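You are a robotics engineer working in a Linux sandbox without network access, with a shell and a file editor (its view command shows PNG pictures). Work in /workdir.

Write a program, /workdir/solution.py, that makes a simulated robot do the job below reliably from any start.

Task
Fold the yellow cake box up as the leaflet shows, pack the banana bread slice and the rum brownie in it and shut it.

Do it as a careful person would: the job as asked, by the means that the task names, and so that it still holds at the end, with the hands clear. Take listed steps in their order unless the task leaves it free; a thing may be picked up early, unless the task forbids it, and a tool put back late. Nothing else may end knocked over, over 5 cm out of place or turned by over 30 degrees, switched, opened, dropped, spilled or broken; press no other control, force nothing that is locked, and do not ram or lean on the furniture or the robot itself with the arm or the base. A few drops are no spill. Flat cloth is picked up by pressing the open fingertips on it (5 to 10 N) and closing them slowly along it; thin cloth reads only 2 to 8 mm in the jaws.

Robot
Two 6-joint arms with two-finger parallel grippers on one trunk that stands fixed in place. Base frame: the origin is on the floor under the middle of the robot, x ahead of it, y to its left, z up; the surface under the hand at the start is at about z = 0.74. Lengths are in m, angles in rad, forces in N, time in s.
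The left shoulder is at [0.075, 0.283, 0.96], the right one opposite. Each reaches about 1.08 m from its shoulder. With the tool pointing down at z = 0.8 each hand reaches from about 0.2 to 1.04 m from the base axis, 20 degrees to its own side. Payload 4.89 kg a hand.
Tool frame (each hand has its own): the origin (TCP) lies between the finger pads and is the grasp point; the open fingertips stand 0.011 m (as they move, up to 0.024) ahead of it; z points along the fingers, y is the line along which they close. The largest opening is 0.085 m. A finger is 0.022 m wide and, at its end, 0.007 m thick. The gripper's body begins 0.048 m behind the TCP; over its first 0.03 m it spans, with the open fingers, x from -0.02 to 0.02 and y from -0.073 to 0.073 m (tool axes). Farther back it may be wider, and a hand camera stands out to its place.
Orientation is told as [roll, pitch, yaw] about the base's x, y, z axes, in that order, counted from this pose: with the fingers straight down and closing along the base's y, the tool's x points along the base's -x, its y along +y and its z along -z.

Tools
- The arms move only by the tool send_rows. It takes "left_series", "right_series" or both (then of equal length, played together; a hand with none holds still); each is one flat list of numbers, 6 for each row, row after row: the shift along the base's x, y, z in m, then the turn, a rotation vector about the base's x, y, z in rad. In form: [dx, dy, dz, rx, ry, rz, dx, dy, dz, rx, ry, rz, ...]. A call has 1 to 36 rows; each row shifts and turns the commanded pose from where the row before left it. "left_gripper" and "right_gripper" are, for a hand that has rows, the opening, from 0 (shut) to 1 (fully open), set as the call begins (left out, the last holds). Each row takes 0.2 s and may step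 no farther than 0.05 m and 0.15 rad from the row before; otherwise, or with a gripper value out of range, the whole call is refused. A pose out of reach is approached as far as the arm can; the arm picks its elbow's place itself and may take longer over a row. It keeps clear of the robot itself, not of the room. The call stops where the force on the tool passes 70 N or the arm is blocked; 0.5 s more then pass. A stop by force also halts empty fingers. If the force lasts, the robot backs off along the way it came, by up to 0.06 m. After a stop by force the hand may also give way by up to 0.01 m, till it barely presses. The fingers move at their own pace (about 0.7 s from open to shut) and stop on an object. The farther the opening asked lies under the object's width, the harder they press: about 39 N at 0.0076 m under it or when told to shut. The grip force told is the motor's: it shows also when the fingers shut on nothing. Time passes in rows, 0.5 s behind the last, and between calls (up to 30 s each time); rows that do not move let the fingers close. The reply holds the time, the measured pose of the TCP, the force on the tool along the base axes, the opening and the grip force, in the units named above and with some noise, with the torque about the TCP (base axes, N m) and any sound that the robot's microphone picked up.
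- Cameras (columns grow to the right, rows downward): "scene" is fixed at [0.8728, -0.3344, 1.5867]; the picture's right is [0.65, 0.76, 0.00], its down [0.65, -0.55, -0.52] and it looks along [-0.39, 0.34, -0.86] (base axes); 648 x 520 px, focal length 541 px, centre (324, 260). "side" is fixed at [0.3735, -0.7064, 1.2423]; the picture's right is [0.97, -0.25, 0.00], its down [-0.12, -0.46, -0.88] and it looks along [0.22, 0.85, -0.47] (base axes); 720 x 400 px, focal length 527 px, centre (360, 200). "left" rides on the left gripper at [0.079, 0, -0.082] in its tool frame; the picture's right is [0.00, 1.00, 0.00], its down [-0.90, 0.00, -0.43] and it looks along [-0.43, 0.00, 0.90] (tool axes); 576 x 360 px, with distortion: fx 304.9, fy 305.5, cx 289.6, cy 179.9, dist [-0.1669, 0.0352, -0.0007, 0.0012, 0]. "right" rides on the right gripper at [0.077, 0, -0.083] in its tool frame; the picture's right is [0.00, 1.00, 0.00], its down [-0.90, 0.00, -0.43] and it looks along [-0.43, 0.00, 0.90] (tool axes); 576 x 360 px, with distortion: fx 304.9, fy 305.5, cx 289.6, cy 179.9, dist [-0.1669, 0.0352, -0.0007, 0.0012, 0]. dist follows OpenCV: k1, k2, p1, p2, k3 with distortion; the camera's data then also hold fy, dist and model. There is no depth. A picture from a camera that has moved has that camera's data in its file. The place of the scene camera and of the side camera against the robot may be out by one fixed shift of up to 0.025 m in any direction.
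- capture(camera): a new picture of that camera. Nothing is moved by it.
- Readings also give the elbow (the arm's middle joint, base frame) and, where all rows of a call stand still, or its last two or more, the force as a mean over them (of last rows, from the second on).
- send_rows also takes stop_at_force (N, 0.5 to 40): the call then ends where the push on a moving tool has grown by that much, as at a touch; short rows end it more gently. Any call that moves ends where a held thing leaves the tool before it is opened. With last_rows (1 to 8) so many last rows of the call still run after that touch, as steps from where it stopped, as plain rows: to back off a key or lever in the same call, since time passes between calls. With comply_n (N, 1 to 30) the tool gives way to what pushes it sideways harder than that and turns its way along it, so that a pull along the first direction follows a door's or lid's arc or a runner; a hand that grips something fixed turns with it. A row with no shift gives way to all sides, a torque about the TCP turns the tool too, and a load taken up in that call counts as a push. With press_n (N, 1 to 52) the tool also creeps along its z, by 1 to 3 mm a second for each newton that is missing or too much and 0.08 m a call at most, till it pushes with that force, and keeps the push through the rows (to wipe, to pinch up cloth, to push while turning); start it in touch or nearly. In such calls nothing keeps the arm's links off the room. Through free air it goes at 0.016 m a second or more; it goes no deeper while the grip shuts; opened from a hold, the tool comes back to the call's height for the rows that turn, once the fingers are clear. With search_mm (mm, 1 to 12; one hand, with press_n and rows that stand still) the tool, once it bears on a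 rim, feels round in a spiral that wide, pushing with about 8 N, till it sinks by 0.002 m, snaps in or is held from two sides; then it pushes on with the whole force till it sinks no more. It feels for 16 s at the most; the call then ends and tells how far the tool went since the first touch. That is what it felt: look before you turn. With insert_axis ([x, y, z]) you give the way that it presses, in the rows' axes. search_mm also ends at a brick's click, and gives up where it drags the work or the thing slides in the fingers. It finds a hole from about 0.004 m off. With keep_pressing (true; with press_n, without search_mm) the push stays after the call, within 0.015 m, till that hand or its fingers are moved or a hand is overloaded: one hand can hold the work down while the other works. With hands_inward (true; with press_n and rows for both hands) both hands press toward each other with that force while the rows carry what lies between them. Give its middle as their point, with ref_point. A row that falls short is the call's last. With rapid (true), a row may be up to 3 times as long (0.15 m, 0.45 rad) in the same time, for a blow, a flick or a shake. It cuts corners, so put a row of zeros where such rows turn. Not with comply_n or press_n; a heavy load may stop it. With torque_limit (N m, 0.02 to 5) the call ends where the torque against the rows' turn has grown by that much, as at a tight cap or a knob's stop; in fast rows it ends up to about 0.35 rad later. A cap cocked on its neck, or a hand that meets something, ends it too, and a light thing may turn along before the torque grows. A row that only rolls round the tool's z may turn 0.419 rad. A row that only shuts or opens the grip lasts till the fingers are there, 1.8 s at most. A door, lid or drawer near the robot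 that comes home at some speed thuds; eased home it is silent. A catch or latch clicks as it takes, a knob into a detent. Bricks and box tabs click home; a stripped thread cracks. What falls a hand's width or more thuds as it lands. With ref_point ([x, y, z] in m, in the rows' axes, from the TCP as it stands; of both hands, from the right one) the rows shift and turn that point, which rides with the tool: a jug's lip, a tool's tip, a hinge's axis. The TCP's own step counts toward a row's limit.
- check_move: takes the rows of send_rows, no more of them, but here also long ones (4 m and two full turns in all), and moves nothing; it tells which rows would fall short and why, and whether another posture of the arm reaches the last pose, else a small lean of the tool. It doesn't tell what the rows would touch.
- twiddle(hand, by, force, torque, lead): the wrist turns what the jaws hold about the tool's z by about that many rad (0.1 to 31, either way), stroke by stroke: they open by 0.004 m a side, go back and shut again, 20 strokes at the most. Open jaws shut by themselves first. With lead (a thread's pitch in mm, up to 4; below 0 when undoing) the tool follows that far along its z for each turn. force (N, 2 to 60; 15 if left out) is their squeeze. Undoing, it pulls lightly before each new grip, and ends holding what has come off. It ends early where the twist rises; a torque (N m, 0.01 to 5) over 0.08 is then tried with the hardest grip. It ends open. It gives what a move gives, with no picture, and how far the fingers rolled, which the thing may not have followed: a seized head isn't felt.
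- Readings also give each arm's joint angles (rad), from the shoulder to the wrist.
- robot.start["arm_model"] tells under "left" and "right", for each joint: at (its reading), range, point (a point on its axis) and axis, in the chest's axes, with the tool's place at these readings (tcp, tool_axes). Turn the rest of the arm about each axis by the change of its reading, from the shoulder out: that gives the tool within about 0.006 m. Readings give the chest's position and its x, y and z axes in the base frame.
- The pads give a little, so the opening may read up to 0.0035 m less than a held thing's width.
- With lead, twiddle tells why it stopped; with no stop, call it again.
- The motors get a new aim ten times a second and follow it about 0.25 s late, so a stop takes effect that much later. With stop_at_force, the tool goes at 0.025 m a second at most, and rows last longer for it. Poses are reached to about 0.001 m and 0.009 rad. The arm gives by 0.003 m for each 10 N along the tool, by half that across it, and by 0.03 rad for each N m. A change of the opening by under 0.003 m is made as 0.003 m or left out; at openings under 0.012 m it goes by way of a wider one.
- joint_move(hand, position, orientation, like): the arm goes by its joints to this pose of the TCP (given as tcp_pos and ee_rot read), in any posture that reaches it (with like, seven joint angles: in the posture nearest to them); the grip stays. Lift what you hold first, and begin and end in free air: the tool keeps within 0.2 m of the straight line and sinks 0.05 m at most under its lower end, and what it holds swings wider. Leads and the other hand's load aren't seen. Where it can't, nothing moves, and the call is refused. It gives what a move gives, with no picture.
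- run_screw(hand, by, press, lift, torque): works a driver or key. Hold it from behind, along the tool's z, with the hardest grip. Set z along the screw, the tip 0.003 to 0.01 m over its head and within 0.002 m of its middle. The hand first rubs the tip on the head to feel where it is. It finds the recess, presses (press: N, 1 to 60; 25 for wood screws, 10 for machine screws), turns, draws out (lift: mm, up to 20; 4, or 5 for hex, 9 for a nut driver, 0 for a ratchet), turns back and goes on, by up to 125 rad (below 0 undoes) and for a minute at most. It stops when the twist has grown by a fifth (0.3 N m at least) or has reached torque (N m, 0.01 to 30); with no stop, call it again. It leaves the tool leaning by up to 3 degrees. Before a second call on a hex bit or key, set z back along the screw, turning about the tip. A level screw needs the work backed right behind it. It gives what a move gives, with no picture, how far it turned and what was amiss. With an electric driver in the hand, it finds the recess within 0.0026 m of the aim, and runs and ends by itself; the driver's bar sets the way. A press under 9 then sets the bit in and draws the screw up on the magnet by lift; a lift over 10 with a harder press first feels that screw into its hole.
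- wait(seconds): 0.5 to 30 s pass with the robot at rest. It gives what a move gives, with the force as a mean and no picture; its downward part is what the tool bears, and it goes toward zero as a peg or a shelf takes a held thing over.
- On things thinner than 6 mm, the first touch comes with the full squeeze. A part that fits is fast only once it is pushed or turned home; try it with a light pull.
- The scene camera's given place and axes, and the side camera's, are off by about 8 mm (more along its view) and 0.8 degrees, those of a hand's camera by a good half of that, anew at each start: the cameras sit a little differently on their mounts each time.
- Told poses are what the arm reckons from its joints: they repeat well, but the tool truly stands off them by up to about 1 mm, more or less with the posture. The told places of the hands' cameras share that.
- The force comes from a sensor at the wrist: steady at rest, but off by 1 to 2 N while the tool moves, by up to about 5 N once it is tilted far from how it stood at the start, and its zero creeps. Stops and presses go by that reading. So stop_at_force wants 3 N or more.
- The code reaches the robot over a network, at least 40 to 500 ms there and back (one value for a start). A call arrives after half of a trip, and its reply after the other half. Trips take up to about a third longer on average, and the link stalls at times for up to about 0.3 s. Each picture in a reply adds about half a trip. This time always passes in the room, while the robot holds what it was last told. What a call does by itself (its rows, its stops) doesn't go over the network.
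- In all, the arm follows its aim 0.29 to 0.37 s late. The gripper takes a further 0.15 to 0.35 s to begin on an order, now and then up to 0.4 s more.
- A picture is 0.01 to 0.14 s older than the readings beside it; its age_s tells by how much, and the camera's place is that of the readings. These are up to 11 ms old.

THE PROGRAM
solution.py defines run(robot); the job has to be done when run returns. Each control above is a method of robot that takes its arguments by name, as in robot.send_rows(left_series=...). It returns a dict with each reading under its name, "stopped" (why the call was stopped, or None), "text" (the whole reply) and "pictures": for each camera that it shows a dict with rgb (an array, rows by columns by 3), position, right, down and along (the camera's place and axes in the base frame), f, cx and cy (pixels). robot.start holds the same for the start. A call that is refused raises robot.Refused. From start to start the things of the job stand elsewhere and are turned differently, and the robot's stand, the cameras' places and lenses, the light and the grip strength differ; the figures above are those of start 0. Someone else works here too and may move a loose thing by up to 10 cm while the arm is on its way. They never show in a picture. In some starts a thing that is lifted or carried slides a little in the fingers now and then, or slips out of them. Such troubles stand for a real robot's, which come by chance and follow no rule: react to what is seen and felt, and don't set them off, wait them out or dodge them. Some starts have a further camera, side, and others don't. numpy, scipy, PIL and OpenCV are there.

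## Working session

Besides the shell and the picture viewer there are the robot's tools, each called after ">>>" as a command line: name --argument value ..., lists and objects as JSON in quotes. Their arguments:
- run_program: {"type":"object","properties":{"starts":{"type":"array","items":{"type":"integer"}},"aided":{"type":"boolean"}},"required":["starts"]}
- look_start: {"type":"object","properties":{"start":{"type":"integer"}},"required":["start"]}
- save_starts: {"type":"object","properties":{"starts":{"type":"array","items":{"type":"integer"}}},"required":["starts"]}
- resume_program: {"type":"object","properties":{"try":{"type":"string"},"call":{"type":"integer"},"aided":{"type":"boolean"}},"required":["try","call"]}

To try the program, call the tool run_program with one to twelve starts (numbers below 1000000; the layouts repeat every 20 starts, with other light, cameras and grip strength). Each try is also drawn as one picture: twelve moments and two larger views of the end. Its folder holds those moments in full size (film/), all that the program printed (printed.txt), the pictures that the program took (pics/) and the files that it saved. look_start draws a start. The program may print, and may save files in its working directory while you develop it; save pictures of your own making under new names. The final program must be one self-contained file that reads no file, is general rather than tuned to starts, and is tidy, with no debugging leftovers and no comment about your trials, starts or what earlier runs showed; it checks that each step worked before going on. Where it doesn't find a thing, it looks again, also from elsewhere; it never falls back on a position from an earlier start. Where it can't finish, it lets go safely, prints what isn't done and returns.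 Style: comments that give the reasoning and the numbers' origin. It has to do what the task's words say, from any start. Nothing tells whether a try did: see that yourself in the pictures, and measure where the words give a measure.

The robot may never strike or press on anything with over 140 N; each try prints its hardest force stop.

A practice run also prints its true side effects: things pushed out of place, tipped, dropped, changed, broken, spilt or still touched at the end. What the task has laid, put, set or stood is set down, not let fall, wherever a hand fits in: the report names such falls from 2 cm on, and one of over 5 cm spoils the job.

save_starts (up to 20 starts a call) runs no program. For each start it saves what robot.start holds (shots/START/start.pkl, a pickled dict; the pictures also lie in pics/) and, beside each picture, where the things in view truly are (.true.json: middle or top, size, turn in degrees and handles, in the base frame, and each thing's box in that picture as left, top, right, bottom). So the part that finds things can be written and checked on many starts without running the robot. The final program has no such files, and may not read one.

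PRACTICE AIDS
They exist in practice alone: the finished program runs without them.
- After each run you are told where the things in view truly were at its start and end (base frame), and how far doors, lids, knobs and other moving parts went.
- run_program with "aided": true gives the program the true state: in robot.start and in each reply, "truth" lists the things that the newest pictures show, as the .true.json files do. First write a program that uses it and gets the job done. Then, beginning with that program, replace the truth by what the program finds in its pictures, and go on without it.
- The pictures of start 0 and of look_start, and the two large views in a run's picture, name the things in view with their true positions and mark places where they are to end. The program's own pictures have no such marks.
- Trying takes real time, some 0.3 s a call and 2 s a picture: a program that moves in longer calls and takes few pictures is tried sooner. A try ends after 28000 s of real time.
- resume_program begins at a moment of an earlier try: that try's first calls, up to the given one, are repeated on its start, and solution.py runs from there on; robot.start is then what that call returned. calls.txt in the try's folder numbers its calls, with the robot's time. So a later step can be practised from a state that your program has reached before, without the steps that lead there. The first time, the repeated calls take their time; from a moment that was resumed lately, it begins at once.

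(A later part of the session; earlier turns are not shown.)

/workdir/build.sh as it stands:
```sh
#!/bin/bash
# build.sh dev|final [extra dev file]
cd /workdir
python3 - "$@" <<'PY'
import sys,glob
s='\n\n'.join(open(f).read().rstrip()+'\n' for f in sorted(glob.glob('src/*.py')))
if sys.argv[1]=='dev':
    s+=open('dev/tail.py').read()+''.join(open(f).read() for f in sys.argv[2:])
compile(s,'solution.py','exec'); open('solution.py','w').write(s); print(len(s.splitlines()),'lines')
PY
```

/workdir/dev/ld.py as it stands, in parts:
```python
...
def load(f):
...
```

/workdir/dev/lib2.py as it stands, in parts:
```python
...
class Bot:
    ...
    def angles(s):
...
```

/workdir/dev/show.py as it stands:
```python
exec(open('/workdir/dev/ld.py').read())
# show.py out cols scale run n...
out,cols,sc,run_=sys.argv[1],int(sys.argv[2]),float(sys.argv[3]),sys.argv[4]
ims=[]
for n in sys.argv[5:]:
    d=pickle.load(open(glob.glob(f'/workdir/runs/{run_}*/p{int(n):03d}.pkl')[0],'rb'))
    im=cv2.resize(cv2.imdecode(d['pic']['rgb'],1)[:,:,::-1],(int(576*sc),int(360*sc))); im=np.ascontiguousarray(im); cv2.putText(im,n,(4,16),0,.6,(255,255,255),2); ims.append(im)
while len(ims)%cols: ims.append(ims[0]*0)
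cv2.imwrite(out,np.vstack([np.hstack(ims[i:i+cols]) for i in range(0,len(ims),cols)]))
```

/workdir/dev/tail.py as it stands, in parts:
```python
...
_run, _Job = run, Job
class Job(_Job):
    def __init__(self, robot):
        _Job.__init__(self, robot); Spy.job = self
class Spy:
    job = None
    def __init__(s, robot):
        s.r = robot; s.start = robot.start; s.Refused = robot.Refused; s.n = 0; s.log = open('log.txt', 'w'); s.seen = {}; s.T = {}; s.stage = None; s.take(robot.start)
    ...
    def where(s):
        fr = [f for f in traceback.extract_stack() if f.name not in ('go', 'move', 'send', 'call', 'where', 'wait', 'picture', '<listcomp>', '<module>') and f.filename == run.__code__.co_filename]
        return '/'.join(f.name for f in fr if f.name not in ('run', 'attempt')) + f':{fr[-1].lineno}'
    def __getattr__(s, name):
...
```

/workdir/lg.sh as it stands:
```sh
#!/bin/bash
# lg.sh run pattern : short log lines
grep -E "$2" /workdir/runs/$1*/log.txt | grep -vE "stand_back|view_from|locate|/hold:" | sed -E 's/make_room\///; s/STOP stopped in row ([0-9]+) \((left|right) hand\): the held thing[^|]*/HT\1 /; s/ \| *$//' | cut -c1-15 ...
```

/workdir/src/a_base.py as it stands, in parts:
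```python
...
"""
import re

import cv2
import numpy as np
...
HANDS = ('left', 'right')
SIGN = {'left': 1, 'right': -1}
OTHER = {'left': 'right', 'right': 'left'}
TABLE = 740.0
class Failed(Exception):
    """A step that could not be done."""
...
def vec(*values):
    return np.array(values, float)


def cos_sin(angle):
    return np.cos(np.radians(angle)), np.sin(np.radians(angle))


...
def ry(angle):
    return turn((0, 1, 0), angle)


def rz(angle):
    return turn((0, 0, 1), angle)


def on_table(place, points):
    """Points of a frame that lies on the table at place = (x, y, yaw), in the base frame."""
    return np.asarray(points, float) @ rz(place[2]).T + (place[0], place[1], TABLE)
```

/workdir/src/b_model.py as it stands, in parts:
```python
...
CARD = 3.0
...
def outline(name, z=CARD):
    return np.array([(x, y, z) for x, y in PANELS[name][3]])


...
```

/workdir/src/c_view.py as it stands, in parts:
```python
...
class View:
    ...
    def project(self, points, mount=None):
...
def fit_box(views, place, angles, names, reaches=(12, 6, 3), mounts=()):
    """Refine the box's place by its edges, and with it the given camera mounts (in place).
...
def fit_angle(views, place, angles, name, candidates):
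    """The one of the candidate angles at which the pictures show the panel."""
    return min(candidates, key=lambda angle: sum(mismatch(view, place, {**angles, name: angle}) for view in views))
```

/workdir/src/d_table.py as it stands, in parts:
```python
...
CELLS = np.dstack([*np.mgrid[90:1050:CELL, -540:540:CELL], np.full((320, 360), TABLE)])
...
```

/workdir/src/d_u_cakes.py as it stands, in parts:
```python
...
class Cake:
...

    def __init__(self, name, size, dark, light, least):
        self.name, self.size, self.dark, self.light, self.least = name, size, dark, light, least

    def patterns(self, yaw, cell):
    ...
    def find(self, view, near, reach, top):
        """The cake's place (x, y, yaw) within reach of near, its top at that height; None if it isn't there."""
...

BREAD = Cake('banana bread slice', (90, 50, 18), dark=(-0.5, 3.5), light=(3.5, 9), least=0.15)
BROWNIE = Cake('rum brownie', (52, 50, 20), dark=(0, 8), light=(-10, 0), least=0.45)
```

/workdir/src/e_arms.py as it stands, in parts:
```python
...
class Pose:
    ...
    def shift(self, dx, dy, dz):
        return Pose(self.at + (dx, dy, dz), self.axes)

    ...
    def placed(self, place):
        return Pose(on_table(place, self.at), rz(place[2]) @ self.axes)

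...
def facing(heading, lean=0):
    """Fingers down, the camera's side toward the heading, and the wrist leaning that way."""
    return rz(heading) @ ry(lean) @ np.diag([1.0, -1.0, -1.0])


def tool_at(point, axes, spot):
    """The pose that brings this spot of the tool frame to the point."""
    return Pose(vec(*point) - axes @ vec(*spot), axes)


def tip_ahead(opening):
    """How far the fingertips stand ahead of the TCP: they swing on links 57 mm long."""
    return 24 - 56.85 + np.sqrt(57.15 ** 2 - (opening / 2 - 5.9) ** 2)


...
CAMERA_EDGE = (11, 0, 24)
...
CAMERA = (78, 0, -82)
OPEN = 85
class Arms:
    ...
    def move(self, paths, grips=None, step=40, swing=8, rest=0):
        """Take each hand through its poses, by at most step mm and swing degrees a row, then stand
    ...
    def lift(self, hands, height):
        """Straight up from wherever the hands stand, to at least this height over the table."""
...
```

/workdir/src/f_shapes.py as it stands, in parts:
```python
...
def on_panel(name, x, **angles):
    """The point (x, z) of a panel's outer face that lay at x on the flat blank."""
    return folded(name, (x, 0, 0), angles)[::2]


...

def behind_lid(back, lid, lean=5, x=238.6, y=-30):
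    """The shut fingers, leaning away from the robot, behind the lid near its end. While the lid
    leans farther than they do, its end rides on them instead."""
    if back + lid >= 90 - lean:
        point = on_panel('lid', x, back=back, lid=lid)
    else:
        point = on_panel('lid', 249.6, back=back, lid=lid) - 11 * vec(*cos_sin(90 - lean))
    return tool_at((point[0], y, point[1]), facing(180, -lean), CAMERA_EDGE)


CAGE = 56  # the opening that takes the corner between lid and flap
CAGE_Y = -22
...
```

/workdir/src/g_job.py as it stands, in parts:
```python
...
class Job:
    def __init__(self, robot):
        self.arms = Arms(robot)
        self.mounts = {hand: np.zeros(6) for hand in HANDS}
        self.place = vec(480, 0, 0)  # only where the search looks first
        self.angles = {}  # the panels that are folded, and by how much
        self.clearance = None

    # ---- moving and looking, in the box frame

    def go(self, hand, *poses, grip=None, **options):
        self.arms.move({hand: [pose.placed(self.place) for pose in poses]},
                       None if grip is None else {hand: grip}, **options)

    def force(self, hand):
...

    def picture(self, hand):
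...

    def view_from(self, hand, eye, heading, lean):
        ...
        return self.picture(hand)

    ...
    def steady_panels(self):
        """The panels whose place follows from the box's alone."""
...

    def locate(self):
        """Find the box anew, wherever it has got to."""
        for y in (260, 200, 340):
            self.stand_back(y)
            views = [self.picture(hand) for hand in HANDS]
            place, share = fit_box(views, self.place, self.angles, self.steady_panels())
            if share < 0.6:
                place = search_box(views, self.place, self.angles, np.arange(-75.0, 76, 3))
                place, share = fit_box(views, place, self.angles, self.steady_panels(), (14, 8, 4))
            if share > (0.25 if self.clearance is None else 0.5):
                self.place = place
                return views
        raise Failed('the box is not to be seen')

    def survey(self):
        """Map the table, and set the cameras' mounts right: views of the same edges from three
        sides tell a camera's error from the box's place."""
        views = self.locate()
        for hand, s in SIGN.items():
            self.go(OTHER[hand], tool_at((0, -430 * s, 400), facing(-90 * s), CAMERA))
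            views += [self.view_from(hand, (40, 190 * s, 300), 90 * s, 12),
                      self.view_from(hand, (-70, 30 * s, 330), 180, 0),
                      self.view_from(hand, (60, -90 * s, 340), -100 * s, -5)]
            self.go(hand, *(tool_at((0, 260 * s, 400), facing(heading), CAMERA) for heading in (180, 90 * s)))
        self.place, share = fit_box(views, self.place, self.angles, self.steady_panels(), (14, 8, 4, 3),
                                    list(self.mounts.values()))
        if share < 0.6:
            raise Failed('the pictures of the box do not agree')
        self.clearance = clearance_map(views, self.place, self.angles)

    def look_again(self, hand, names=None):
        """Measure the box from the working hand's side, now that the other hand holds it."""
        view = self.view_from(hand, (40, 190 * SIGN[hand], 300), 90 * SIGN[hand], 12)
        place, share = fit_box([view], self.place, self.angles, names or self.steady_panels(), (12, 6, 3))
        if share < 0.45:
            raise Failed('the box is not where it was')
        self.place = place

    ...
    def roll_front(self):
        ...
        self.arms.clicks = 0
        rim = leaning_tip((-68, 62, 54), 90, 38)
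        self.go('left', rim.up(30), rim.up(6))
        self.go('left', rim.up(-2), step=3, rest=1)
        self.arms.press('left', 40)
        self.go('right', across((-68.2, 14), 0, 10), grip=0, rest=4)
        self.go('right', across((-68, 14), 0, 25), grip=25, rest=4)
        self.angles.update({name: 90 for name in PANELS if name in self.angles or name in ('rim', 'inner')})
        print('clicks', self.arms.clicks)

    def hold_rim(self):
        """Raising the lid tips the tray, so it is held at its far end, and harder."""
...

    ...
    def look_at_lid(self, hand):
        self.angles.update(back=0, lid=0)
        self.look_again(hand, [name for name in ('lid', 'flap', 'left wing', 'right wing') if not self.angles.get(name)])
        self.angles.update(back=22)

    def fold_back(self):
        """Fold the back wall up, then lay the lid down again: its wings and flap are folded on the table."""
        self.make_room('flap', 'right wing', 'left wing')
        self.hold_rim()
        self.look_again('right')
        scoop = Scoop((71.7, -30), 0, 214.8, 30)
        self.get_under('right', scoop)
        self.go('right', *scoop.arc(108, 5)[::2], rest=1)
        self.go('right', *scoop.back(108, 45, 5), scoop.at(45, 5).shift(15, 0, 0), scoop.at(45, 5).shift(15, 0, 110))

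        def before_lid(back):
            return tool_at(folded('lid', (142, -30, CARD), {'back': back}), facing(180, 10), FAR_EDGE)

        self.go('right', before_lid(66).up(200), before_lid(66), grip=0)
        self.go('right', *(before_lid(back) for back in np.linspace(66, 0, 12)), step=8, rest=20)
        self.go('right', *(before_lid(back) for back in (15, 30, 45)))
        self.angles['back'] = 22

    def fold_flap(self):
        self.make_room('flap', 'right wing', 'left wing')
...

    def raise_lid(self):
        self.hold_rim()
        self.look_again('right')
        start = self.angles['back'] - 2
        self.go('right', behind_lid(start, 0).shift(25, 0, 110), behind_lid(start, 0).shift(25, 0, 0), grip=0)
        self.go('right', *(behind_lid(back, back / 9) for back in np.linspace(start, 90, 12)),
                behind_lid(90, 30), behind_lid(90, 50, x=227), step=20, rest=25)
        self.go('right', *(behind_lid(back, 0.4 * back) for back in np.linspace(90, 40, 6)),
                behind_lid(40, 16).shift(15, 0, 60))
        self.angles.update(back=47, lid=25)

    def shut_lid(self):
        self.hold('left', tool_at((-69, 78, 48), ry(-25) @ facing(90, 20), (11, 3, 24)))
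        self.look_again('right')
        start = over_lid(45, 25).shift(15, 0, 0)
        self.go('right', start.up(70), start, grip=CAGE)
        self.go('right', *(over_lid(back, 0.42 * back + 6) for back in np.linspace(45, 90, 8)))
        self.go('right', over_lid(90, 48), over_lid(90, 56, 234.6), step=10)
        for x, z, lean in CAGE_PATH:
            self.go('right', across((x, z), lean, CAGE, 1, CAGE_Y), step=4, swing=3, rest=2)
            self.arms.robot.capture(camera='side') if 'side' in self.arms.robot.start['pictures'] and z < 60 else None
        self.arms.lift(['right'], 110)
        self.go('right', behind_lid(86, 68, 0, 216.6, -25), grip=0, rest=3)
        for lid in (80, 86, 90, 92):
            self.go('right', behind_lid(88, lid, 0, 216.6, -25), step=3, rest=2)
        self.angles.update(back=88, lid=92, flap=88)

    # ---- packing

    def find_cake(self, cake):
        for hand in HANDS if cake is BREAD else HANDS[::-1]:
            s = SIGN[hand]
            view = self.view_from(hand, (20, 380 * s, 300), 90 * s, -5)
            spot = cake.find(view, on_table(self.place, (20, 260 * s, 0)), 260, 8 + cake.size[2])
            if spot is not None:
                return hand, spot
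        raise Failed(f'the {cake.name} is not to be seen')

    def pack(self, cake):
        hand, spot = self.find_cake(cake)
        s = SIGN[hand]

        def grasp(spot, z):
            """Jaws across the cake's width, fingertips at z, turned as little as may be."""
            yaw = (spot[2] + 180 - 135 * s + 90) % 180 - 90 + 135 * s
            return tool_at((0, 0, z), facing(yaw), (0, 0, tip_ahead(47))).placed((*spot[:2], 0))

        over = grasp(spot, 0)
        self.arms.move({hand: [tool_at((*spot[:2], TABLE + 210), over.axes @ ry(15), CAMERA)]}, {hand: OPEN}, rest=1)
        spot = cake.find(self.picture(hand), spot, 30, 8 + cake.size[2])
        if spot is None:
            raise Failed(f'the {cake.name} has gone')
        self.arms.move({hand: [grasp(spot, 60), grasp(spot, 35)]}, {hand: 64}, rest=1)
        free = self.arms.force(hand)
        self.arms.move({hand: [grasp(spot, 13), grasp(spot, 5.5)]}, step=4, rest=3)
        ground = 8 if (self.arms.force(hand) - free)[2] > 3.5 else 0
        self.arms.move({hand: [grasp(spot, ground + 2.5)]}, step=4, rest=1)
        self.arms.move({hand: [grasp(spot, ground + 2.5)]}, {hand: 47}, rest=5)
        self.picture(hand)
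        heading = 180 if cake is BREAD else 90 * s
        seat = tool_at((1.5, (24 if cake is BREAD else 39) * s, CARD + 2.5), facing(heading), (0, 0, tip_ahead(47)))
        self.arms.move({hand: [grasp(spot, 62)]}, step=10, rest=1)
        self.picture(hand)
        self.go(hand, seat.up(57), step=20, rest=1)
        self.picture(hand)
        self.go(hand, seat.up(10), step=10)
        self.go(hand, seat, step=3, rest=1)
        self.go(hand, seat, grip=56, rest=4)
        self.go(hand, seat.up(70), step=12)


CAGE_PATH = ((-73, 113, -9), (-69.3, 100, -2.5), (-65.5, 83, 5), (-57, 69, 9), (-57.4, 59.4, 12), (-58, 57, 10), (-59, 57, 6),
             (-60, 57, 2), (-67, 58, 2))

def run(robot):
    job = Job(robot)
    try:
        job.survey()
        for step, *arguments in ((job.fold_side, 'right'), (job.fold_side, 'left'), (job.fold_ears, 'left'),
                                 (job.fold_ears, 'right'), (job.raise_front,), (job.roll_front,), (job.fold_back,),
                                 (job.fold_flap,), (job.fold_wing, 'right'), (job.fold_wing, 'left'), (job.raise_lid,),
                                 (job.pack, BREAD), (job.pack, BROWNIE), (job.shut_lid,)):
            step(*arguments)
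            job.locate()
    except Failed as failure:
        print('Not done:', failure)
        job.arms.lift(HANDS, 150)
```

```bash
cd /workdir; python3 - <<'E'
s=open('src/f_shapes.py').read()
a=s.index('def behind_lid'); b=s.index('CAGE = 56')
s=s[:a]+'''def behind_lid(back, lid, flap=0, lean=5, x=238.6, y=-30):
    """The shut fingers, leaning away from the robot, behind the lid near its end. While the lid or
    its flap lean farther than they do, the lid's end or the flap's rides on them instead."""
    up, out = vec(*cos_sin(90 - lean)), vec(*cos_sin(-lean))
    if back + lid >= 90 - lean:
        point = on_panel('lid', x, back=back, lid=lid)
    else:
        end = on_panel('lid', 249.6, back=back, lid=lid)
        point = end - 11 * up + max((on_panel('flap', 286.5, back=back, lid=lid, flap=flap) - end) @ out, 0) * out
    return tool_at((point[0], y, point[1]), facing(180, -lean), CAMERA_EDGE)


'''+s[b:]
open('src/f_shapes.py','w').write(s)

s=open('src/g_job.py').read()
s=s.replace("""        self.clearance = None

""","""        self.clearance = None
        self.views = []  # the newest pictures of the whole box

""",1)
s=s.replace("""                self.place = place
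                return views
        raise Failed('the box is not to be seen')
""","""                self.place, self.views = place, views
                return
        raise Failed('the box is not to be seen')

    def measure(self, name, low=0, high=120):
        \"\"\"A panel's angle in the newest pictures of the whole box, good to about 10 degrees.\"\"\"
        self.angles[name] = max(fit_angle(self.views, self.place, self.angles, name, range(low, high + 1, 4)), 1)
        return self.angles[name]

    def ensure(self, what, action, done):
        \"\"\"Do a step, and look whether it is done. Each step may be begun anew from wherever it broke off.\"\"\"
        for _ in range(4):
            try:
                action()
            except Failed as failure:
                print(f'{what}: {failure}')
            self.locate()
            if done():
                return
            print(f'{what}: not yet done')
        raise Failed(what)
""")
s=s.replace("""        views = self.locate()
        for hand, s in SIGN.items():""","""        self.locate()
        views = self.views
        for hand, s in SIGN.items():""")
s=s.replace("""        print('clicks', self.arms.clicks)
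""","")
s=s.replace("""        self.angles.update(back=0, lid=0)
        self.look_again(hand, [name for name in ('lid', 'flap', 'left wing', 'right wing') if not self.angles.get(name)])
        self.angles.update(back=22)
""","""        flat = [name for name in ('lid', 'flap', 'left wing', 'right wing') if name == 'lid' or name not in self.angles]
        self.look_again(hand, flat, {**self.angles, 'back': 0, 'lid': 0})
""")
s=s.replace("""    def look_again(self, hand, names=None):""","""    def look_again(self, hand, names=None, angles=None):""")
s=s.replace("""fit_box([view], self.place, self.angles, names or self.steady_panels(), (12, 6, 3))""","""fit_box([view], self.place, angles or self.angles, names or self.steady_panels())""")
s=s.replace("""        self.angles['back'] = 22

    def fold_flap""","""        self.angles.update(back=6, lid=7)

    def fold_flap""")
a=s.index('    def raise_lid'); b=s.index('    def shut_lid')
s=s[:a]+'''    def raise_lid(self):
        self.hold_rim()
        self.look_again('right')
        path = [behind_lid(back, 7 + back / 20, 49) for back in np.linspace(0, 90, 19)]
        self.go('right', path[0].shift(12, 0, 130), path[0].shift(12, 0, 0), grip=0)
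        self.go('right', *path, behind_lid(90, 30), behind_lid(90, 50, x=227), step=20, rest=25)
        self.go('right', *(behind_lid(back, 0.4 * back, 49) for back in np.linspace(90, 40, 6)),
                behind_lid(40, 16, 49).shift(15, 0, 60))
        self.angles.update(back=47, lid=25)

'''+s[b:]
s=s.replace("behind_lid(86, 68, 0, 216.6, -25)","behind_lid(86, 68, 90, 0, 216.6, -25)").replace("behind_lid(88, lid, 0, 216.6, -25)","behind_lid(88, lid, 90, 0, 216.6, -25)")
a=s.index('    # ---- packing'); b=s.index('CAGE_PATH = (')
s=s[:a]+'''    # ---- packing

    def find_cake(self, cake):
        """Look beside the box, then over it and farther afield. Returns the nearer hand and the cake's place."""
        for x, y in ((20, 380), (-20, 130), (190, 330), (-150, 330)):
            for hand in (cake.hand, OTHER[cake.hand]):
                s = SIGN[hand]
                view = self.view_from(hand, (x, y * s, 330), 90 * s, -5)
                spot = cake.find(view, on_table(self.place, (x, (y - 120) * s, 0)), 260, BOARD + cake.size[2])
                if spot is not None:
                    return hand, spot
                self.go(hand, tool_at((30, 260 * s, 390), facing(90 * s), CAMERA))
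        raise Failed(f'the {cake.name} is not to be seen')

    def look_down_on(self, hand, cake, spot, ground):
        """From straight above, the cake's own sides don't hide its outline."""
        axes = around(hand, spot, 0).axes @ ry(15)
        self.arms.move({hand: [tool_at((*spot[:2], TABLE + 210), axes, CAMERA)]}, {hand: OPEN}, rest=1)
        return cake.find(self.picture(hand), spot, 45, ground + cake.size[2])

    def pack(self, cake):
        hand, spot = self.find_cake(cake)
        spot = self.look_down_on(hand, cake, spot, BOARD)
        if spot is None:
            raise Failed(f'the {cake.name} has gone')
        self.arms.move({hand: [around(hand, spot, 60), around(hand, spot, 35)]}, {hand: 64}, rest=1)
        self.picture(hand)
        # The fingertips feel whether the cake lies on its board or lower, and then keep 3 mm clear of that.
        free = self.arms.force(hand)
        self.arms.move({hand: [around(hand, spot, 10), around(hand, spot, 1.7)]}, step=4, rest=3)
        height = BOARD + 3 if (self.arms.force(hand) - free)[2] > 3.5 else CARD + 2.5
        self.arms.move({hand: [around(hand, spot, height)]}, step=4, rest=2)
        self.arms.move({hand: [around(hand, spot, height)]}, {hand: GENTLE}, rest=5)
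        taken = self.picture(hand)
        seat = tool_at((1.5, cake.seat, CARD + 2.5), facing(180 if cake is BREAD else 90 * SIGN[hand]),
                       (0, 0, tip_ahead(GENTLE))).placed(self.place)
        # Carried just high enough to clear the tray's walls, 48 mm.
        for pose, step in ((around(hand, spot, 58), 10), (seat.up(53), 20)):
            self.arms.move({hand: [pose]}, step=step, rest=1)
            if not still_held(taken, self.picture(hand)):
                raise Failed(f'the {cake.name} has slipped out')
        self.arms.move({hand: [seat.up(10)]}, step=10)
        self.arms.move({hand: [seat]}, step=3, rest=1)
        self.arms.move({hand: [seat]}, {hand: 56}, rest=4)
        self.arms.move({hand: [seat.up(70)]}, step=12)

    def packed(self, cake):
        """Whether the cake lies on the box's floor, clear of where the flap and the wings come down."""
        s = SIGN[cake.hand]
        view = self.view_from(cake.hand, (0, cake.seat, 260), 90 * s, 15)
        spot = cake.find(view, on_table(self.place, (0, cake.seat, 0)), 55, CARD + cake.size[2])
        if spot is None:
            return False
        corners = on_table(spot, vec((1, 1, 0), (1, -1, 0), (-1, 1, 0), (-1, -1, 0)) * cake.size / 2)
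        corners = (corners - on_table(self.place, (0, 0, 0))) @ rz(self.place[2])
        print(cake.name, corners[:, :2].ravel())
        return np.all(np.abs(corners[:, :2] - (1.5, 0)) < (54, 74))


'''+s[b:]
a=s.index('def run(robot)')
s=s[:a]+'''def steps(job):
    """The leaflet's steps: their names, how they are done and how they are checked."""
    for hand in ('right', 'left'):
        yield f'fold the {hand} side', partial(job.fold_side, hand), lambda: job.measure(hand + ' side') > 68
    for hand in HANDS:
        yield (f'fold the {hand} ears', partial(job.fold_ears, hand),
               lambda: min(job.measure(f'{hand} {end} ear') for end in ('front', 'back')) > 60)
    yield 'raise the front wall', job.raise_front, lambda: job.measure('front') > 34
    yield 'roll the front wall', job.roll_front, lambda: job.arms.clicks >= 2
    yield 'fold the back wall', job.fold_back, lambda: job.measure('back', 0, 60) < 30
    yield 'fold the flap', job.fold_flap, lambda: job.measure('flap') > 30
    for hand in ('right', 'left'):
        yield f'fold the {hand} wing', partial(job.fold_wing, hand), lambda: job.measure(hand + ' wing') > 80
    yield 'raise the lid', job.raise_lid, lambda: job.measure('back', 0, 80) > 34
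    for cake in (BREAD, BROWNIE):
        yield f'pack the {cake.name}', partial(job.pack, cake), partial(job.packed, cake)
    yield 'shut the lid', job.shut_lid, lambda: job.measure('lid', 20, 100) > 80


def run(robot):
    job = Job(robot)
    try:
        job.survey()
        for step in steps(job):
            job.ensure(*step)
    except Failed as failure:
        print('Not done:', failure)
        job.arms.lift(HANDS, 150)
'''
open('src/g_job.py','w').write(s)

s=open('src/a_base.py').read()
s=s.replace("import re\n","import re\nfrom functools import partial\n")
open('src/a_base.py','w').write(s)

s=open('src/d_u_cakes.py').read()
s=s.replace("""    def __init__(self, name, size, dark, light, least):
        self.name, self.size, self.dark, self.light, self.least = name, size, dark, light, least
""","""    def __init__(self, name, size, dark, light, least, hand, seat):
        self.name, self.size, self.dark, self.light, self.least = name, size, dark, light, least
        self.hand, self.seat = hand, seat  # the side where it is looked for first, and its y in the box
""")
s=s.replace("least=0.15)","least=0.15, hand='left', seat=24)").replace("least=0.45)","least=0.45, hand='right', seat=-39)")
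s+='''BOARD = 8  # the cake boards' height


def still_held(before, now):
    """Whether the cake's speckles, between the fingers, still show as they did when it was taken.
    They match by about 0.9 then, and by under 0.2 when it is gone."""
    u, v = round(before.picture['cx']), round(before.picture['cy'] + 0.25 * before.picture['f'])
    before, now = (cv2.GaussianBlur(shade, (0, 0), 1.2) - cv2.GaussianBlur(shade, (0, 0), 6)
                   for shade in (np.log(view.rgb[..., 1] + 15) for view in (before, now)))
    return cv2.matchTemplate(now[v - 80:v + 80, u - 55:u + 55], before[v - 35:v + 35, u - 40:u + 40],
                             cv2.TM_CCOEFF_NORMED).max() > 0.4
'''
open('src/d_u_cakes.py','w').write(s)

s=open('src/f_shapes.py').read()
s+='''

GENTLE = 46.5  # both cakes are 50 mm wide; this holds them with 1 to 2 N


def around(hand, spot, z):
    """Jaws across the cake that lies at spot, the fingertips at z once they hold it. Of the two ways
    round, the one with the camera toward the robot's side is the easier on the wrist."""
    easy = 135 * SIGN[hand]
    heading = (spot[2] - easy + 90) % 180 - 90 + easy
    return tool_at((*spot[:2], TABLE + z), facing(heading), (0, 0, tip_ahead(GENTLE)))
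'''
open('src/f_shapes.py','w').write(s)
E
cat > dev/mkresume.py <<'E'
# mkresume.py run call first_step_index [last] -> dev/resume.py (state from the first pickle after the call)
exec(open('/workdir/dev/ld.py').read())
r,call,first=sys.argv[1],int(sys.argv[2]),int(sys.argv[3]); last=sys.argv[4] if len(sys.argv)>4 else 'None'
f=[f for f in sorted(glob.glob(f'/workdir/runs/{r}*/p*.pkl')) if int(f[-7:-4])>call][0]; d=load(f)
A={k:(round(v) if k in ('back','lid') else d['angles'].get(k,round(v))) for k,v in d['true_angles'].items() if k in d['angles'] or k in('lid',) and 'back' in d['angles']}
open('/workdir/dev/resume.py','w').write(f'''
def _run(robot):
    job = Job(robot); job.place = vec(*{d['place'].tolist()}); job.angles = {A}
    job.mounts = {{h: vec(*m) for h, m in { {h:m.tolist() for h,m in d['mounts'].items()} }.items()}}
    job.clearance = np.full(CELLS.shape[:2], 100, np.float32); job.make_room = lambda *a: None
    try:
        job.locate()
        for i, step in enumerate(steps(job)):
            if {first} <= i <= ({last} or 99): job.ensure(*step)
    except Failed as failure:
        print('Not done:', failure)
        job.arms.lift(HANDS, 150)
''')
print(f,d['where'],A)
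E
python3 - <<'E'
s=open('/workdir/dev/tail.py').read()
s=s.replace("""        _Job.__init__(self, robot); Spy.job = self
""","""        _Job.__init__(self, robot); Spy.job = self
    def measure(self, name, *a):
        r = _Job.measure(self, name, *a); print('MEASURE', name, r, file=self.arms.robot.log); return r
""").replace("('run', 'attempt')","('run', '_run', 'ensure', '<lambda>')")
open('/workdir/dev/tail.py','w').write(s)
E
python3 dev/mkresume.py 052 215 10; ./build.sh dev dev/resume.py
```

```text
/workdir/runs/052_start7/p216.pkl locate:713 {'right side': 90, 'right back ear': 90, 'right front ear': 90, 'left side': 90, 'left back ear': 90, 'left front ear': 90, 'inner': 90, 'rim': 90, 'front': 90, 'flap': 49, 'lid': 7, 'back': 7, 'right wing': 96, 'left wing': 96}
1184 lines
```

>>> resume_program --try "052_start7" --call 215 --aided true

```text
start 7: the program ran to its end; ended at 755 s after 132 calls; force stops 0; side effects: none; picture: runs/053_start7/film.png
truly, at the start (base frame, m): yellow cake box middle [0.56, -0.007, 0.741], turned -87.0 degrees; banana bread slice middle [0.641, 0.279, 0.757], turned -108.0 degrees; yellow cake box inside top [0.562, -0.006, 0.743], turned -87.0 degrees; rum brownie middle [0.61, -0.298, 0.758], turned 121.0 degrees; white cake board middle [0.61, -0.298, 0.744], turned 117.0 degrees; yellow cake box right back ear middle [0.659, -0.111, 0.741], turned to 0.0 degrees (shut 90.0, open 0.0); yellow cake box right side middle [0.566, -0.116, 0.741], turned to 0.0 degrees (shut 90.0, open 0.0); yellow cake box right lid wing middle [0.751, -0.096, 0.741], turned to 0.0 degrees (shut 90.0, open 0.0); yellow cake box right front ear middle [0.469, -0.12, 0.741], turned to -0.0 degrees (shut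 90.0, open 0.0); yellow cake box left side middle [0.555, 0.102, 0.741], turned to 0.0 degrees (shut 90.0, open 0.0); yellow cake box left front ear middle [0.458, 0.098, 0.741], turned to -0.0 degrees (shut 90.0, open 0.0); yellow cake box left back ear middle [0.649, 0.107, 0.741], turned to 0.0 degrees (shut 90.0, open 0.0); green cake board middle [0.641, 0.279, 0.744], turned -104.0 degrees; yellow cake box back wall middle [0.655, -0.002, 0.741], turned to -0.0 degrees (shut 90.0, open 0.0); yellow cake box front wall middle [0.466, -0.011, 0.741], turned to -0.0 degrees (shut 90.0, open 0.0); yellow cake box lid middle [0.743, 0.002, 0.741], turned to 0.0 degrees (shut 90.0, open 0.0)
truly, at the end (base frame, m): yellow cake box middle [0.516, -0.007, 0.741], turned -88.0 degrees; banana bread slice middle [0.516, 0.017, 0.752], turned 2.0 degrees; yellow cake box inside top [0.517, -0.007, 0.743], turned -88.0 degrees; rum brownie middle [0.61, -0.298, 0.758], turned 121.0 degrees; yellow cake box right lid wing middle [0.63, -0.083, 0.845], turned to 97.1 degrees (shut 90.0, open 0.0); yellow cake box lid flap middle [0.657, -0.002, 0.915], turned to 46.6 degrees (shut 90.0, open 0.0); yellow cake box lid middle [0.642, -0.003, 0.836], turned to 24.4 degrees (shut 90.0, open 0.0); yellow cake box right side middle [0.519, -0.094, 0.764], turned to 89.3 degrees (shut 90.0, open 0.0); yellow cake box wall top middle [0.447, -0.009, 0.787], turned to 89.6 degrees (shut 90.0, open 0.0); yellow cake box right back ear middle [0.584, -0.066, 0.764], turned to 94.7 degrees (shut 90.0, open 0.0); yellow cake box right front ear middle [0.449, -0.068, 0.764], turned to 89.6 degrees (shut 90.0, open 0.0); yellow cake box inner wall middle [0.451, -0.009, 0.764], turned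 to 89.5 degrees (shut 90.0, open 0.0); yellow cake box front wall middle [0.444, -0.01, 0.764], turned to 89.3 degrees (shut 90.0, open 0.0); yellow cake box left lid wing middle [0.624, 0.076, 0.845], turned to 97.6 degrees (shut 90.0, open 0.0); yellow cake box back wall middle [0.603, -0.004, 0.758], turned to 45.5 degrees (shut 90.0, open 0.0); yellow cake box left front ear middle [0.445, 0.049, 0.764], turned to 89.6 degrees (shut 90.0, open 0.0)
truly, parts that move: yellow cake box right back ear turns from 90 (shut) to 0 (open) degrees: 0 at the start, -6.6 to 158.8 on the way, 94.7 at the end; yellow cake box right side turns from 90 (shut) to 0 (open) degrees: 0 at the start, 0 to 137.6 on the way, 89.3 at the end; yellow cake box right lid wing turns from 90 (shut) to 0 (open) degrees: 0 at the start, 0 to 162.2 on the way, 97.1 at the end; yellow cake box right front ear turns from 90 (shut) to 0 (open) degrees: -0 at the start, -6.6 to 155 on the way, 89.6 at the end; yellow cake box left side turns from 90 (shut) to 0 (open) degrees: 0 at the start, 0 to 140.9 on the way, 89.3 at the end; yellow cake box left front ear turns from 90 (shut) to 0 (open) degrees: -0 at the start, -13.6 to 150.7 on the way, 89.6 at the end; yellow cake box left back ear turns from 90 (shut) to 0 (open) degrees: 0 at the start, -13.6 to 156.5 on the way, 93.4 at the end; yellow cake box back wall turns from 90 (shut) to 0 (open) degrees: -0 at the start, -0.1 to 88.5 on the way, 45.5 at the end
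pack the banana bread slice: not yet done
pack the banana bread slice: not yet done
pack the banana bread slice: not yet done
pack the banana bread slice: not yet done
Not done: pack the banana bread slice
132 calls BW=46 FW=89 IW=90 LBE=93 LF=46 LFE=90 LLW=98 LS=89 Ld=25 RBE=95 RFE=90 RLW=97 RS=89 WT=90
```

```bash
cd /workdir; ./lg.sh 053 "raise_lid|MEAS|pack" | head -40; grep -E "packed.*CAP" runs/053*/log.txt | head -2
```

```text
[7] raise_lid/hold_rim/hold/press:564 l(-78 10 45.0) F(-3 8 32) w0/22 | FW=91
[10] raise_lid:1005 r(290 -30 2.5) F(0 -1 1) w0/27 | LF=46
[11] raise_lid:1006 r(-1 -30 117.5) F(1 -1 2) w0/23 | Ld=49
[12] raise_lid:1006 r(-1 -30 117.5) F(1 -1 2) w0/23
[13] raise_lid:1007 r(206 -30 187.9) F(1 -0 0) w0/27 | Ld=25
MEASURE back 44
[20] pack/look_down_on:1044 l(117 232 100.2) F(1 1 0) w85/0 | BW=47 box=[ 2.  0. -0.],-0,0
[21] pack/look_down_on:1045 CAP left place=[514.3  -7.4   2.1] | box=[ 2.  0. -0.],-0,0
[22] pack:1052 l(136 279 39.2) F(-0 1 1) w64/0 | box=[ 2.  0. -0.],-0,0
[23] pack:1053 CAP left place=[514.3  -7.4   2.1] | box=[ 2.  0. -0.],-0,0
[24] pack:1056 l(136 279 7.8) F(-1 1 6) w65/1 | box=[ 2.  0. -0.],-0,0
[25] pack:1058 l(136 279 14.6) F(-0 1 0) w64/0 | box=[ 2.  0. -0.],-0,0
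[26] pack:1059 l(135 279 10.8) F(-0 1 1) w47/2 | box=[ 2.  0. -0.],-0,0
[27] pack:1060 CAP left place=[514.3  -7.4   2.1] | box=[ 2.  0. -0.],-0,0
[28] pack:1065 l(136 279 58.7) F(-0 0 -1) w47/1 | box=[ 2.  0. -0.],-0,0
[29] pack:1066 CAP left place=[514.3  -7.4   2.1] | box=[ 2.  0. -0.],-0,0
[30] pack:1065 l(2 23 58.1) F(0 1 -1) w47/1 | box=[ 2.  0. -0.],-0,0
[31] pack:1066 CAP left place=[514.3  -7.4   2.1] | box=[ 2.  0. -0.],-0,0
[32] pack:1068 l(1 24 15.8) F(-0 0 -1) w47/1 | box=[ 2.  0. -0.],-0,0
[33] pack:1069 l(2 24 5.4) F(0 1 2) w47/1 | box=[ 2.  0. -0.],-0,0
[34] pack:1070 l(1 24 7.1) F(-0 1 1) w56/0 | box=[ 2.  0. -0.],-0,0
[35] pack:1071 l(1 24 77.2) F(-0 0 0) w56/0 | box=[ 2.  0. -0.],-0,0
[44] pack/find_cake:1038 l(29 182 297.2) F(-0 1 -0) w85/0 | box=[ 2.  0. -0.],-0,0
[47] pack/find_cake:1038 r(30 -181 297.7) F(-0 -1 1) w85/0 | box=[ 2.  0. -0.],-0,0
[50] pack/look_down_on:1044 l(50 23 100.9) F(-1 1 0) w85/0 | box=[ 2.  0. -0.],-0,0
[51] pack/look_down_on:1045 CAP left place=[514.4  -7.3   2.2] | box=[ 2.  0. -0.],-0,0
[52] pack:1052 l(-2 24 38.6) F(-1 0 0) w64/0 | box=[ 2.  0. -0.],-0,0
[53] pack:1053 CAP left place=[514.4  -7.3   2.2] | box=[ 2.  0. -0.],-0,0
[54] pack:1056 l(-1 24 5.3) F(-1 1 0) w64/0 | box=[ 2.  0. -0.],-0,0
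[55] pack:1058 l(-2 25 9.2) F(-0 0 -0) w64/0 | box=[ 2.  0. -0.],-0,0
[56] pack:1059 l(-1 24 5.4) F(-0 1 0) w47/1 | box=[ 2.  0. -0.],-0,0
[57] pack:1060 CAP left place=[514.4  -7.3   2.2] | box=[ 2.  0. -0.],-0,0
[58] pack:1065 l(-1 25 58.4) F(-1 0 0) w47/1 | box=[ 2.  0. -0.],-0,0
[59] pack:1066 CAP left place=[514.4  -7.3   2.2] | box=[ 2.  0. -0.],-0,0
[60] pack:1065 l(1 24 57.9) F(1 0 -1) w47/1 | box=[ 2.  0. -0.],-0,0
[61] pack:1066 CAP left place=[514.4  -7.3   2.2] | box=[ 2.  0. -0.],-0,0
[62] pack:1068 l(2 24 15.8) F(-1 1 -0) w47/1 | box=[ 2.  0. -0.],-0,0
[63] pack:1069 l(1 24 5.7) F(-1 0 0) w47/1 | box=[ 2.  0. -0.],-0,0
[64] pack:1070 l(2 24 7.2) F(-1 0 1) w56/0 | box=[ 2.  0. -0.],-0,0
[65] pack:1071 l(2 24 77.3) F(-1 1 -0) w56/0 | box=[ 2.  0. -0.],-0,0
[41] packed/view_from:737 CAP left place=[514.4  -7.3   2.2] | box=[ 2.  0. -0.],-0,0
[71] packed/view_from:737 CAP left place=[514.4  -7.2   2.1] | 
```

```bash
cd /workdir; python3 dev/show.py v.png 3 0.9 053 41 51 23; python3 - <<'E'
exec(open('/workdir/dev/ld.py').read())
for n in (41,51,23):
    d=load(glob.glob(f'/workdir/runs/053*/p{n:03d}.pkl')[0]); t=[t for t in d['truth'] if t['name']==BREAD.name][0]; c=vec(*t['centre'])*1000
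    for least in (.15,.1,.05):
        BREAD.least=least; print(n,least,BREAD.find(d['view'],c,55,c[2]-731),c,t['yaw'])
    px=d['view'].project(c[None]+(0,0,9))[0].astype(int); print(np.percentile(d['view'].yellow[px[1]-15:px[1]+15,px[0]-15:px[0]+15],[10,50,90])*100,d['pic']['rgb'][px[1],px[0]])
E
```

```text
41 0.15 None [514.  17. 752.] 2.0
41 0.1 None [514.  17. 752.] 2.0
41 0.05 None [514.  17. 752.] 2.0
[31.9 34.3 35.9] [208 169 110]
51 0.15 [512.  17.   4.] [514.  17. 752.] 2.0
51 0.1 [512.  17.   4.] [514.  17. 752.] 2.0
51 0.05 [512.  17.   4.] [514.  17. 752.] 2.0
[36.3 39.2 52.7] [163 132  83]
23 0.15 [640. 276.  72.] [641. 279. 757.] -108.0
23 0.1 [640. 276.  72.] [641. 279. 757.] -108.0
23 0.05 [640. 276.  72.] [641. 279. 757.] -108.0
[42.9 43.6 44.5] [157 122  69]
```

View /workdir/v.png

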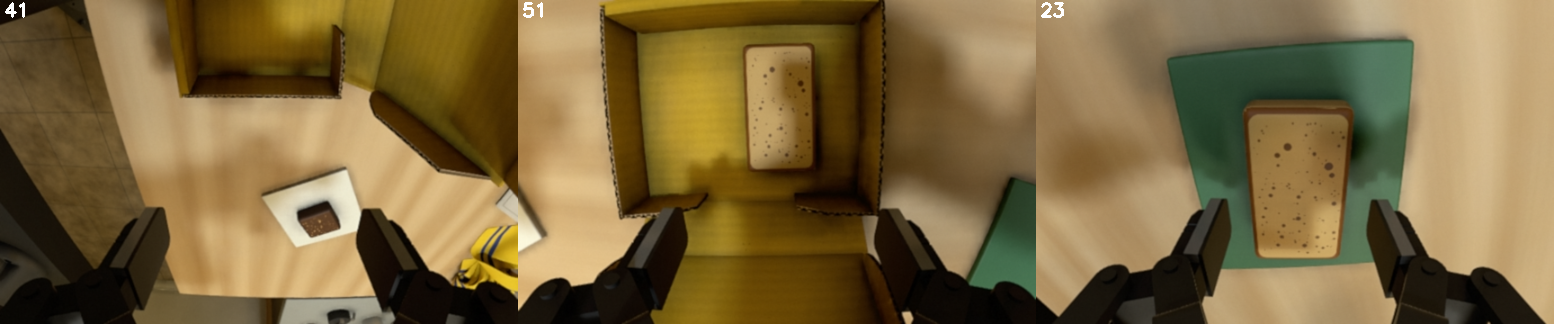

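```bash
cd /workdir; sed -i 's/(0, cake.seat, 260), 90 \* s, 15)/(0, cake.seat, 260), 90 * s, -15)/' src/g_job.py; grep -E "^\[(1[3-8]|3[5-9]|40)\]" runs/053*/log.txt | cut -c1-60; sed -n '228,232p;250,254p' runs/053*/calls.txt; python3 dev/mkresume.py 053 37 12; ./build.sh dev dev/resume.py
```

```text
[13] raise_lid:1007 r(206 -30 187.9) F(1 -0 0) w0/27 | Ld=25
[14] locate/stand_back/lift:574 l(-80 11 102.9) F(0 -1 -1) w
[15] locate/stand_back:743 l(30 182 297.6) F(-0 1 0) w85/0 r
[16] locate:755 CAP left place=[516.3  -7.4   2.1] | 
[17] locate:755 CAP right place=[516.3  -7.4   2.1] | 
[18] pack/find_cake/view_from:736 l(21 311 229.4) F(-0 -0 1)
[35] pack:1071 l(1 24 77.2) F(-0 0 0) w56/0 | box=[ 2.  0. -
[36] locate/stand_back/lift:574 l(1 24 110.3) F(-0 1 0) w56/
[37] locate/stand_back:743 l(30 182 296.8) F(-0 0 -0) w85/0 
[38] locate:755 CAP left place=[514.3  -7.4   2.1] | box=[ 2
[39] locate:755 CAP right place=[514.3  -7.4   2.1] | box=[ 
[40] packed/view_from:736 l(-0 -76 190.0) F(-1 0 -1) w85/0 |
228 578.7 s send_rows
229 581.1 s send_rows
230 584.5 s send_rows
231 584.7 s capture
232 585.0 s capture
250 613.3 s send_rows
251 614.7 s send_rows
252 618.1 s send_rows
253 618.2 s capture
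254 618.5 s capture
/workdir/runs/053_start7/p038.pkl locate:755 {'left side': 90, 'right side': 90, 'left back ear': 90, 'right back ear': 90, 'left wing': 96, 'right wing': 96, 'left front ear': 90, 'right front ear': 90, 'rim': 90, 'inner': 90, 'front': 90, 'back': 47, 'lid': 25, 'flap': 49}
1184 lines
```

>>> resume_program --try "053_start7" --call 250 --aided true

```text
start 7: the program ran to its end; ended at 700 s after 60 calls; force stops 0; side effects: none; picture: runs/054_start7/film.png
truly, at the start (base frame, m): yellow cake box middle [0.56, -0.007, 0.741], turned -87.0 degrees; banana bread slice middle [0.641, 0.279, 0.757], turned -108.0 degrees; yellow cake box inside top [0.562, -0.006, 0.743], turned -87.0 degrees; rum brownie middle [0.61, -0.298, 0.758], turned 121.0 degrees; white cake board middle [0.61, -0.298, 0.744], turned 117.0 degrees; yellow cake box right back ear middle [0.659, -0.111, 0.741], turned to 0.0 degrees (shut 90.0, open 0.0); yellow cake box right side middle [0.566, -0.116, 0.741], turned to 0.0 degrees (shut 90.0, open 0.0); yellow cake box right lid wing middle [0.751, -0.096, 0.741], turned to 0.0 degrees (shut 90.0, open 0.0); yellow cake box right front ear middle [0.469, -0.12, 0.741], turned to -0.0 degrees (shut 90.0, open 0.0); yellow cake box left side middle [0.555, 0.102, 0.741], turned to 0.0 degrees (shut 90.0, open 0.0); yellow cake box left front ear middle [0.458, 0.098, 0.741], turned to -0.0 degrees (shut 90.0, open 0.0); yellow cake box left back ear middle [0.649, 0.107, 0.741], turned to 0.0 degrees (shut 90.0, open 0.0); green cake board middle [0.641, 0.279, 0.744], turned -104.0 degrees; yellow cake box back wall middle [0.655, -0.002, 0.741], turned to -0.0 degrees (shut 90.0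, open 0.0); yellow cake box front wall middle [0.466, -0.011, 0.741], turned to -0.0 degrees (shut 90.0, open 0.0); yellow cake box lid middle [0.743, 0.002, 0.741], turned to 0.0 degrees (shut 90.0, open 0.0)
truly, at the end (base frame, m): yellow cake box middle [0.516, -0.007, 0.741], turned -88.0 degrees; banana bread slice middle [0.514, 0.017, 0.752], turned 2.0 degrees; yellow cake box inside top [0.517, -0.007, 0.743], turned -88.0 degrees; rum brownie middle [0.518, -0.047, 0.753], turned 92.0 degrees; yellow cake box lid flap middle [0.651, -0.002, 0.916], turned to 46.8 degrees (shut 90.0, open 0.0); yellow cake box left lid wing middle [0.621, 0.076, 0.846], turned to 97.6 degrees (shut 90.0, open 0.0); yellow cake box wall top middle [0.447, -0.009, 0.787], turned to 89.6 degrees (shut 90.0, open 0.0); yellow cake box lid middle [0.639, -0.003, 0.838], turned to 24.9 degrees (shut 90.0, open 0.0); yellow cake box right lid wing middle [0.627, -0.083, 0.846], turned to 97.1 degrees (shut 90.0, open 0.0); yellow cake box inner wall middle [0.451, -0.009, 0.764], turned to 89.5 degrees (shut 90.0, open 0.0); yellow cake box front wall middle [0.444, -0.01, 0.764], turned to 89.3 degrees (shut 90.0, open 0.0); yellow cake box left side middle [0.513, 0.08, 0.764], turned to 89.3 degrees (shut 90.0, open 0.0); yellow cake box left back ear middle [0.58, 0.057, 0.764], turned to 93.4 degrees (shut 90.0, open 0.0); yellow cake box back wall middle [0.603, -0.004, 0.758], turned to 46.8 degrees (shut 90.0, open 0.0); yellow cake box right side middle [0.519, -0.094, 0.764], turned to 89.3 degrees (shut 90.0, open 0.0); yellow cake box right back ear middle [0.584, -0.066, 0.764], turned to 94.7 degrees (shut 90.0, open 0.0)
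truly, parts that move: yellow cake box right back ear turns from 90 (shut) to 0 (open) degrees: 0 at the start, 0 to 94.7 on the way, 94.7 at the end; yellow cake box right side turns from 90 (shut) to 0 (open) degrees: 0 at the start, 0 to 89.3 on the way, 89.3 at the end; yellow cake box right lid wing turns from 90 (shut) to 0 (open) degrees: 0 at the start, 0 to 97.2 on the way, 97.1 at the end; yellow cake box right front ear turns from 90 (shut) to 0 (open) degrees: -0 at the start, -0 to 89.6 on the way, 89.6 at the end; yellow cake box left side turns from 90 (shut) to 0 (open) degrees: 0 at the start, 0 to 89.3 on the way, 89.3 at the end; yellow cake box left front ear turns from 90 (shut) to 0 (open) degrees: -0 at the start, -0 to -0 on the way, -0 at the end; yellow cake box left back ear turns from 90 (shut) to 0 (open) degrees: 0 at the start, 0 to 93.4 on the way, 93.4 at the end; yellow cake box back wall turns from 90 (shut) to 0 (open) degrees: -0 at the start, -0 to 90.7 on the way, 46.8 at the end
pack the rum brownie: not yet done
pack the rum brownie: the rum brownie has gone
pack the rum brownie: not yet done
pack the rum brownie: the rum brownie has gone
pack the rum brownie: not yet done
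pack the rum brownie: the rum brownie has gone
pack the rum brownie: not yet done
Not done: pack the rum brownie
60 calls BW=47 FW=89 IW=90 LBE=93 LF=47 LLW=98 LS=89 Ld=25 RBE=95 RFE=90 RLW=97 RS=89 WT=90
```

```bash
cd /workdir; grep -E "(packed|look_down).*CAP" runs/054*/log.txt | cut -c1-50; N=$(grep -E "(packed|look_down).*CAP" runs/054*/log.txt | sed -E 's/^\[([0-9]+)\].*/\1/' | head -3); python3 dev/show.py v.png 3 0.9 054 $N; python3 - $N <<'E'
exec(open('/workdir/dev/ld.py').read())
for n in map(int,sys.argv[1:]):
    d=load(glob.glob(f'/workdir/runs/054*/p{n:03d}.pkl')[0]); t=[t for t in d['truth'] if t['name']==BROWNIE.name][0]; c=vec(*t['centre'])*1000
    for least in (.45,.3,.2,.1):
        BROWNIE.least=least; print(n,least,BROWNIE.find(d['view'],c,55,c[2]-730),c,t['yaw'])
    px=d['view'].project(c[None]+(0,0,9))[0].astype(int); print(np.percentile(d['view'].yellow[px[1]-15:px[1]+15,px[0]-15:px[0]+15],[10,50,90])*100,d['pic']['rgb'][px[1],px[0]])
E
```

```text
[8] pack/look_down_on:1045 CAP right place=[514.7 
[29] packed/view_from:737 CAP right place=[514.5  
[33] pack/look_down_on:1045 CAP right place=[514.5
[39] packed/view_from:737 CAP right place=[514.7 -
[43] pack/look_down_on:1045 CAP right place=[514.7
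[49] packed/view_from:737 CAP right place=[514.5  
[53] pack/look_down_on:1045 CAP right place=[514.5
[59] packed/view_from:737 CAP right place=[514.4  
8 0.45 [ 609. -300.  122.] [ 610. -298.  758.] 121.0
8 0.3 [ 609. -300.  122.] [ 610. -298.  758.] 121.0
8 0.2 [ 609. -300.  122.] [ 610. -298.  758.] 121.0
8 0.1 [ 609. -300.  122.] [ 610. -298.  758.] 121.0
[44.2 53.6 64. ] [40 17  1]
29 0.45 None [518. -47. 753.] 92.0
29 0.3 [518. -50.  94.] [518. -47. 753.] 92.0
29 0.2 [518. -49.  92.] [518. -47. 753.] 92.0
29 0.1 [473. -80.   0.] [518. -47. 753.] 92.0
[13.6 17.3 23.8] [101  80  66]
33 0.45 None [518. -47. 753.] 92.0
33 0.3 None [518. -47. 753.] 92.0
33 0.2 [462. -82. 130.] [518. -47. 753.] 92.0
33 0.1 [477. -81.   2.] [518. -47. 753.] 92.0
[14.5 19.5 27.9] [99 75 60]
```

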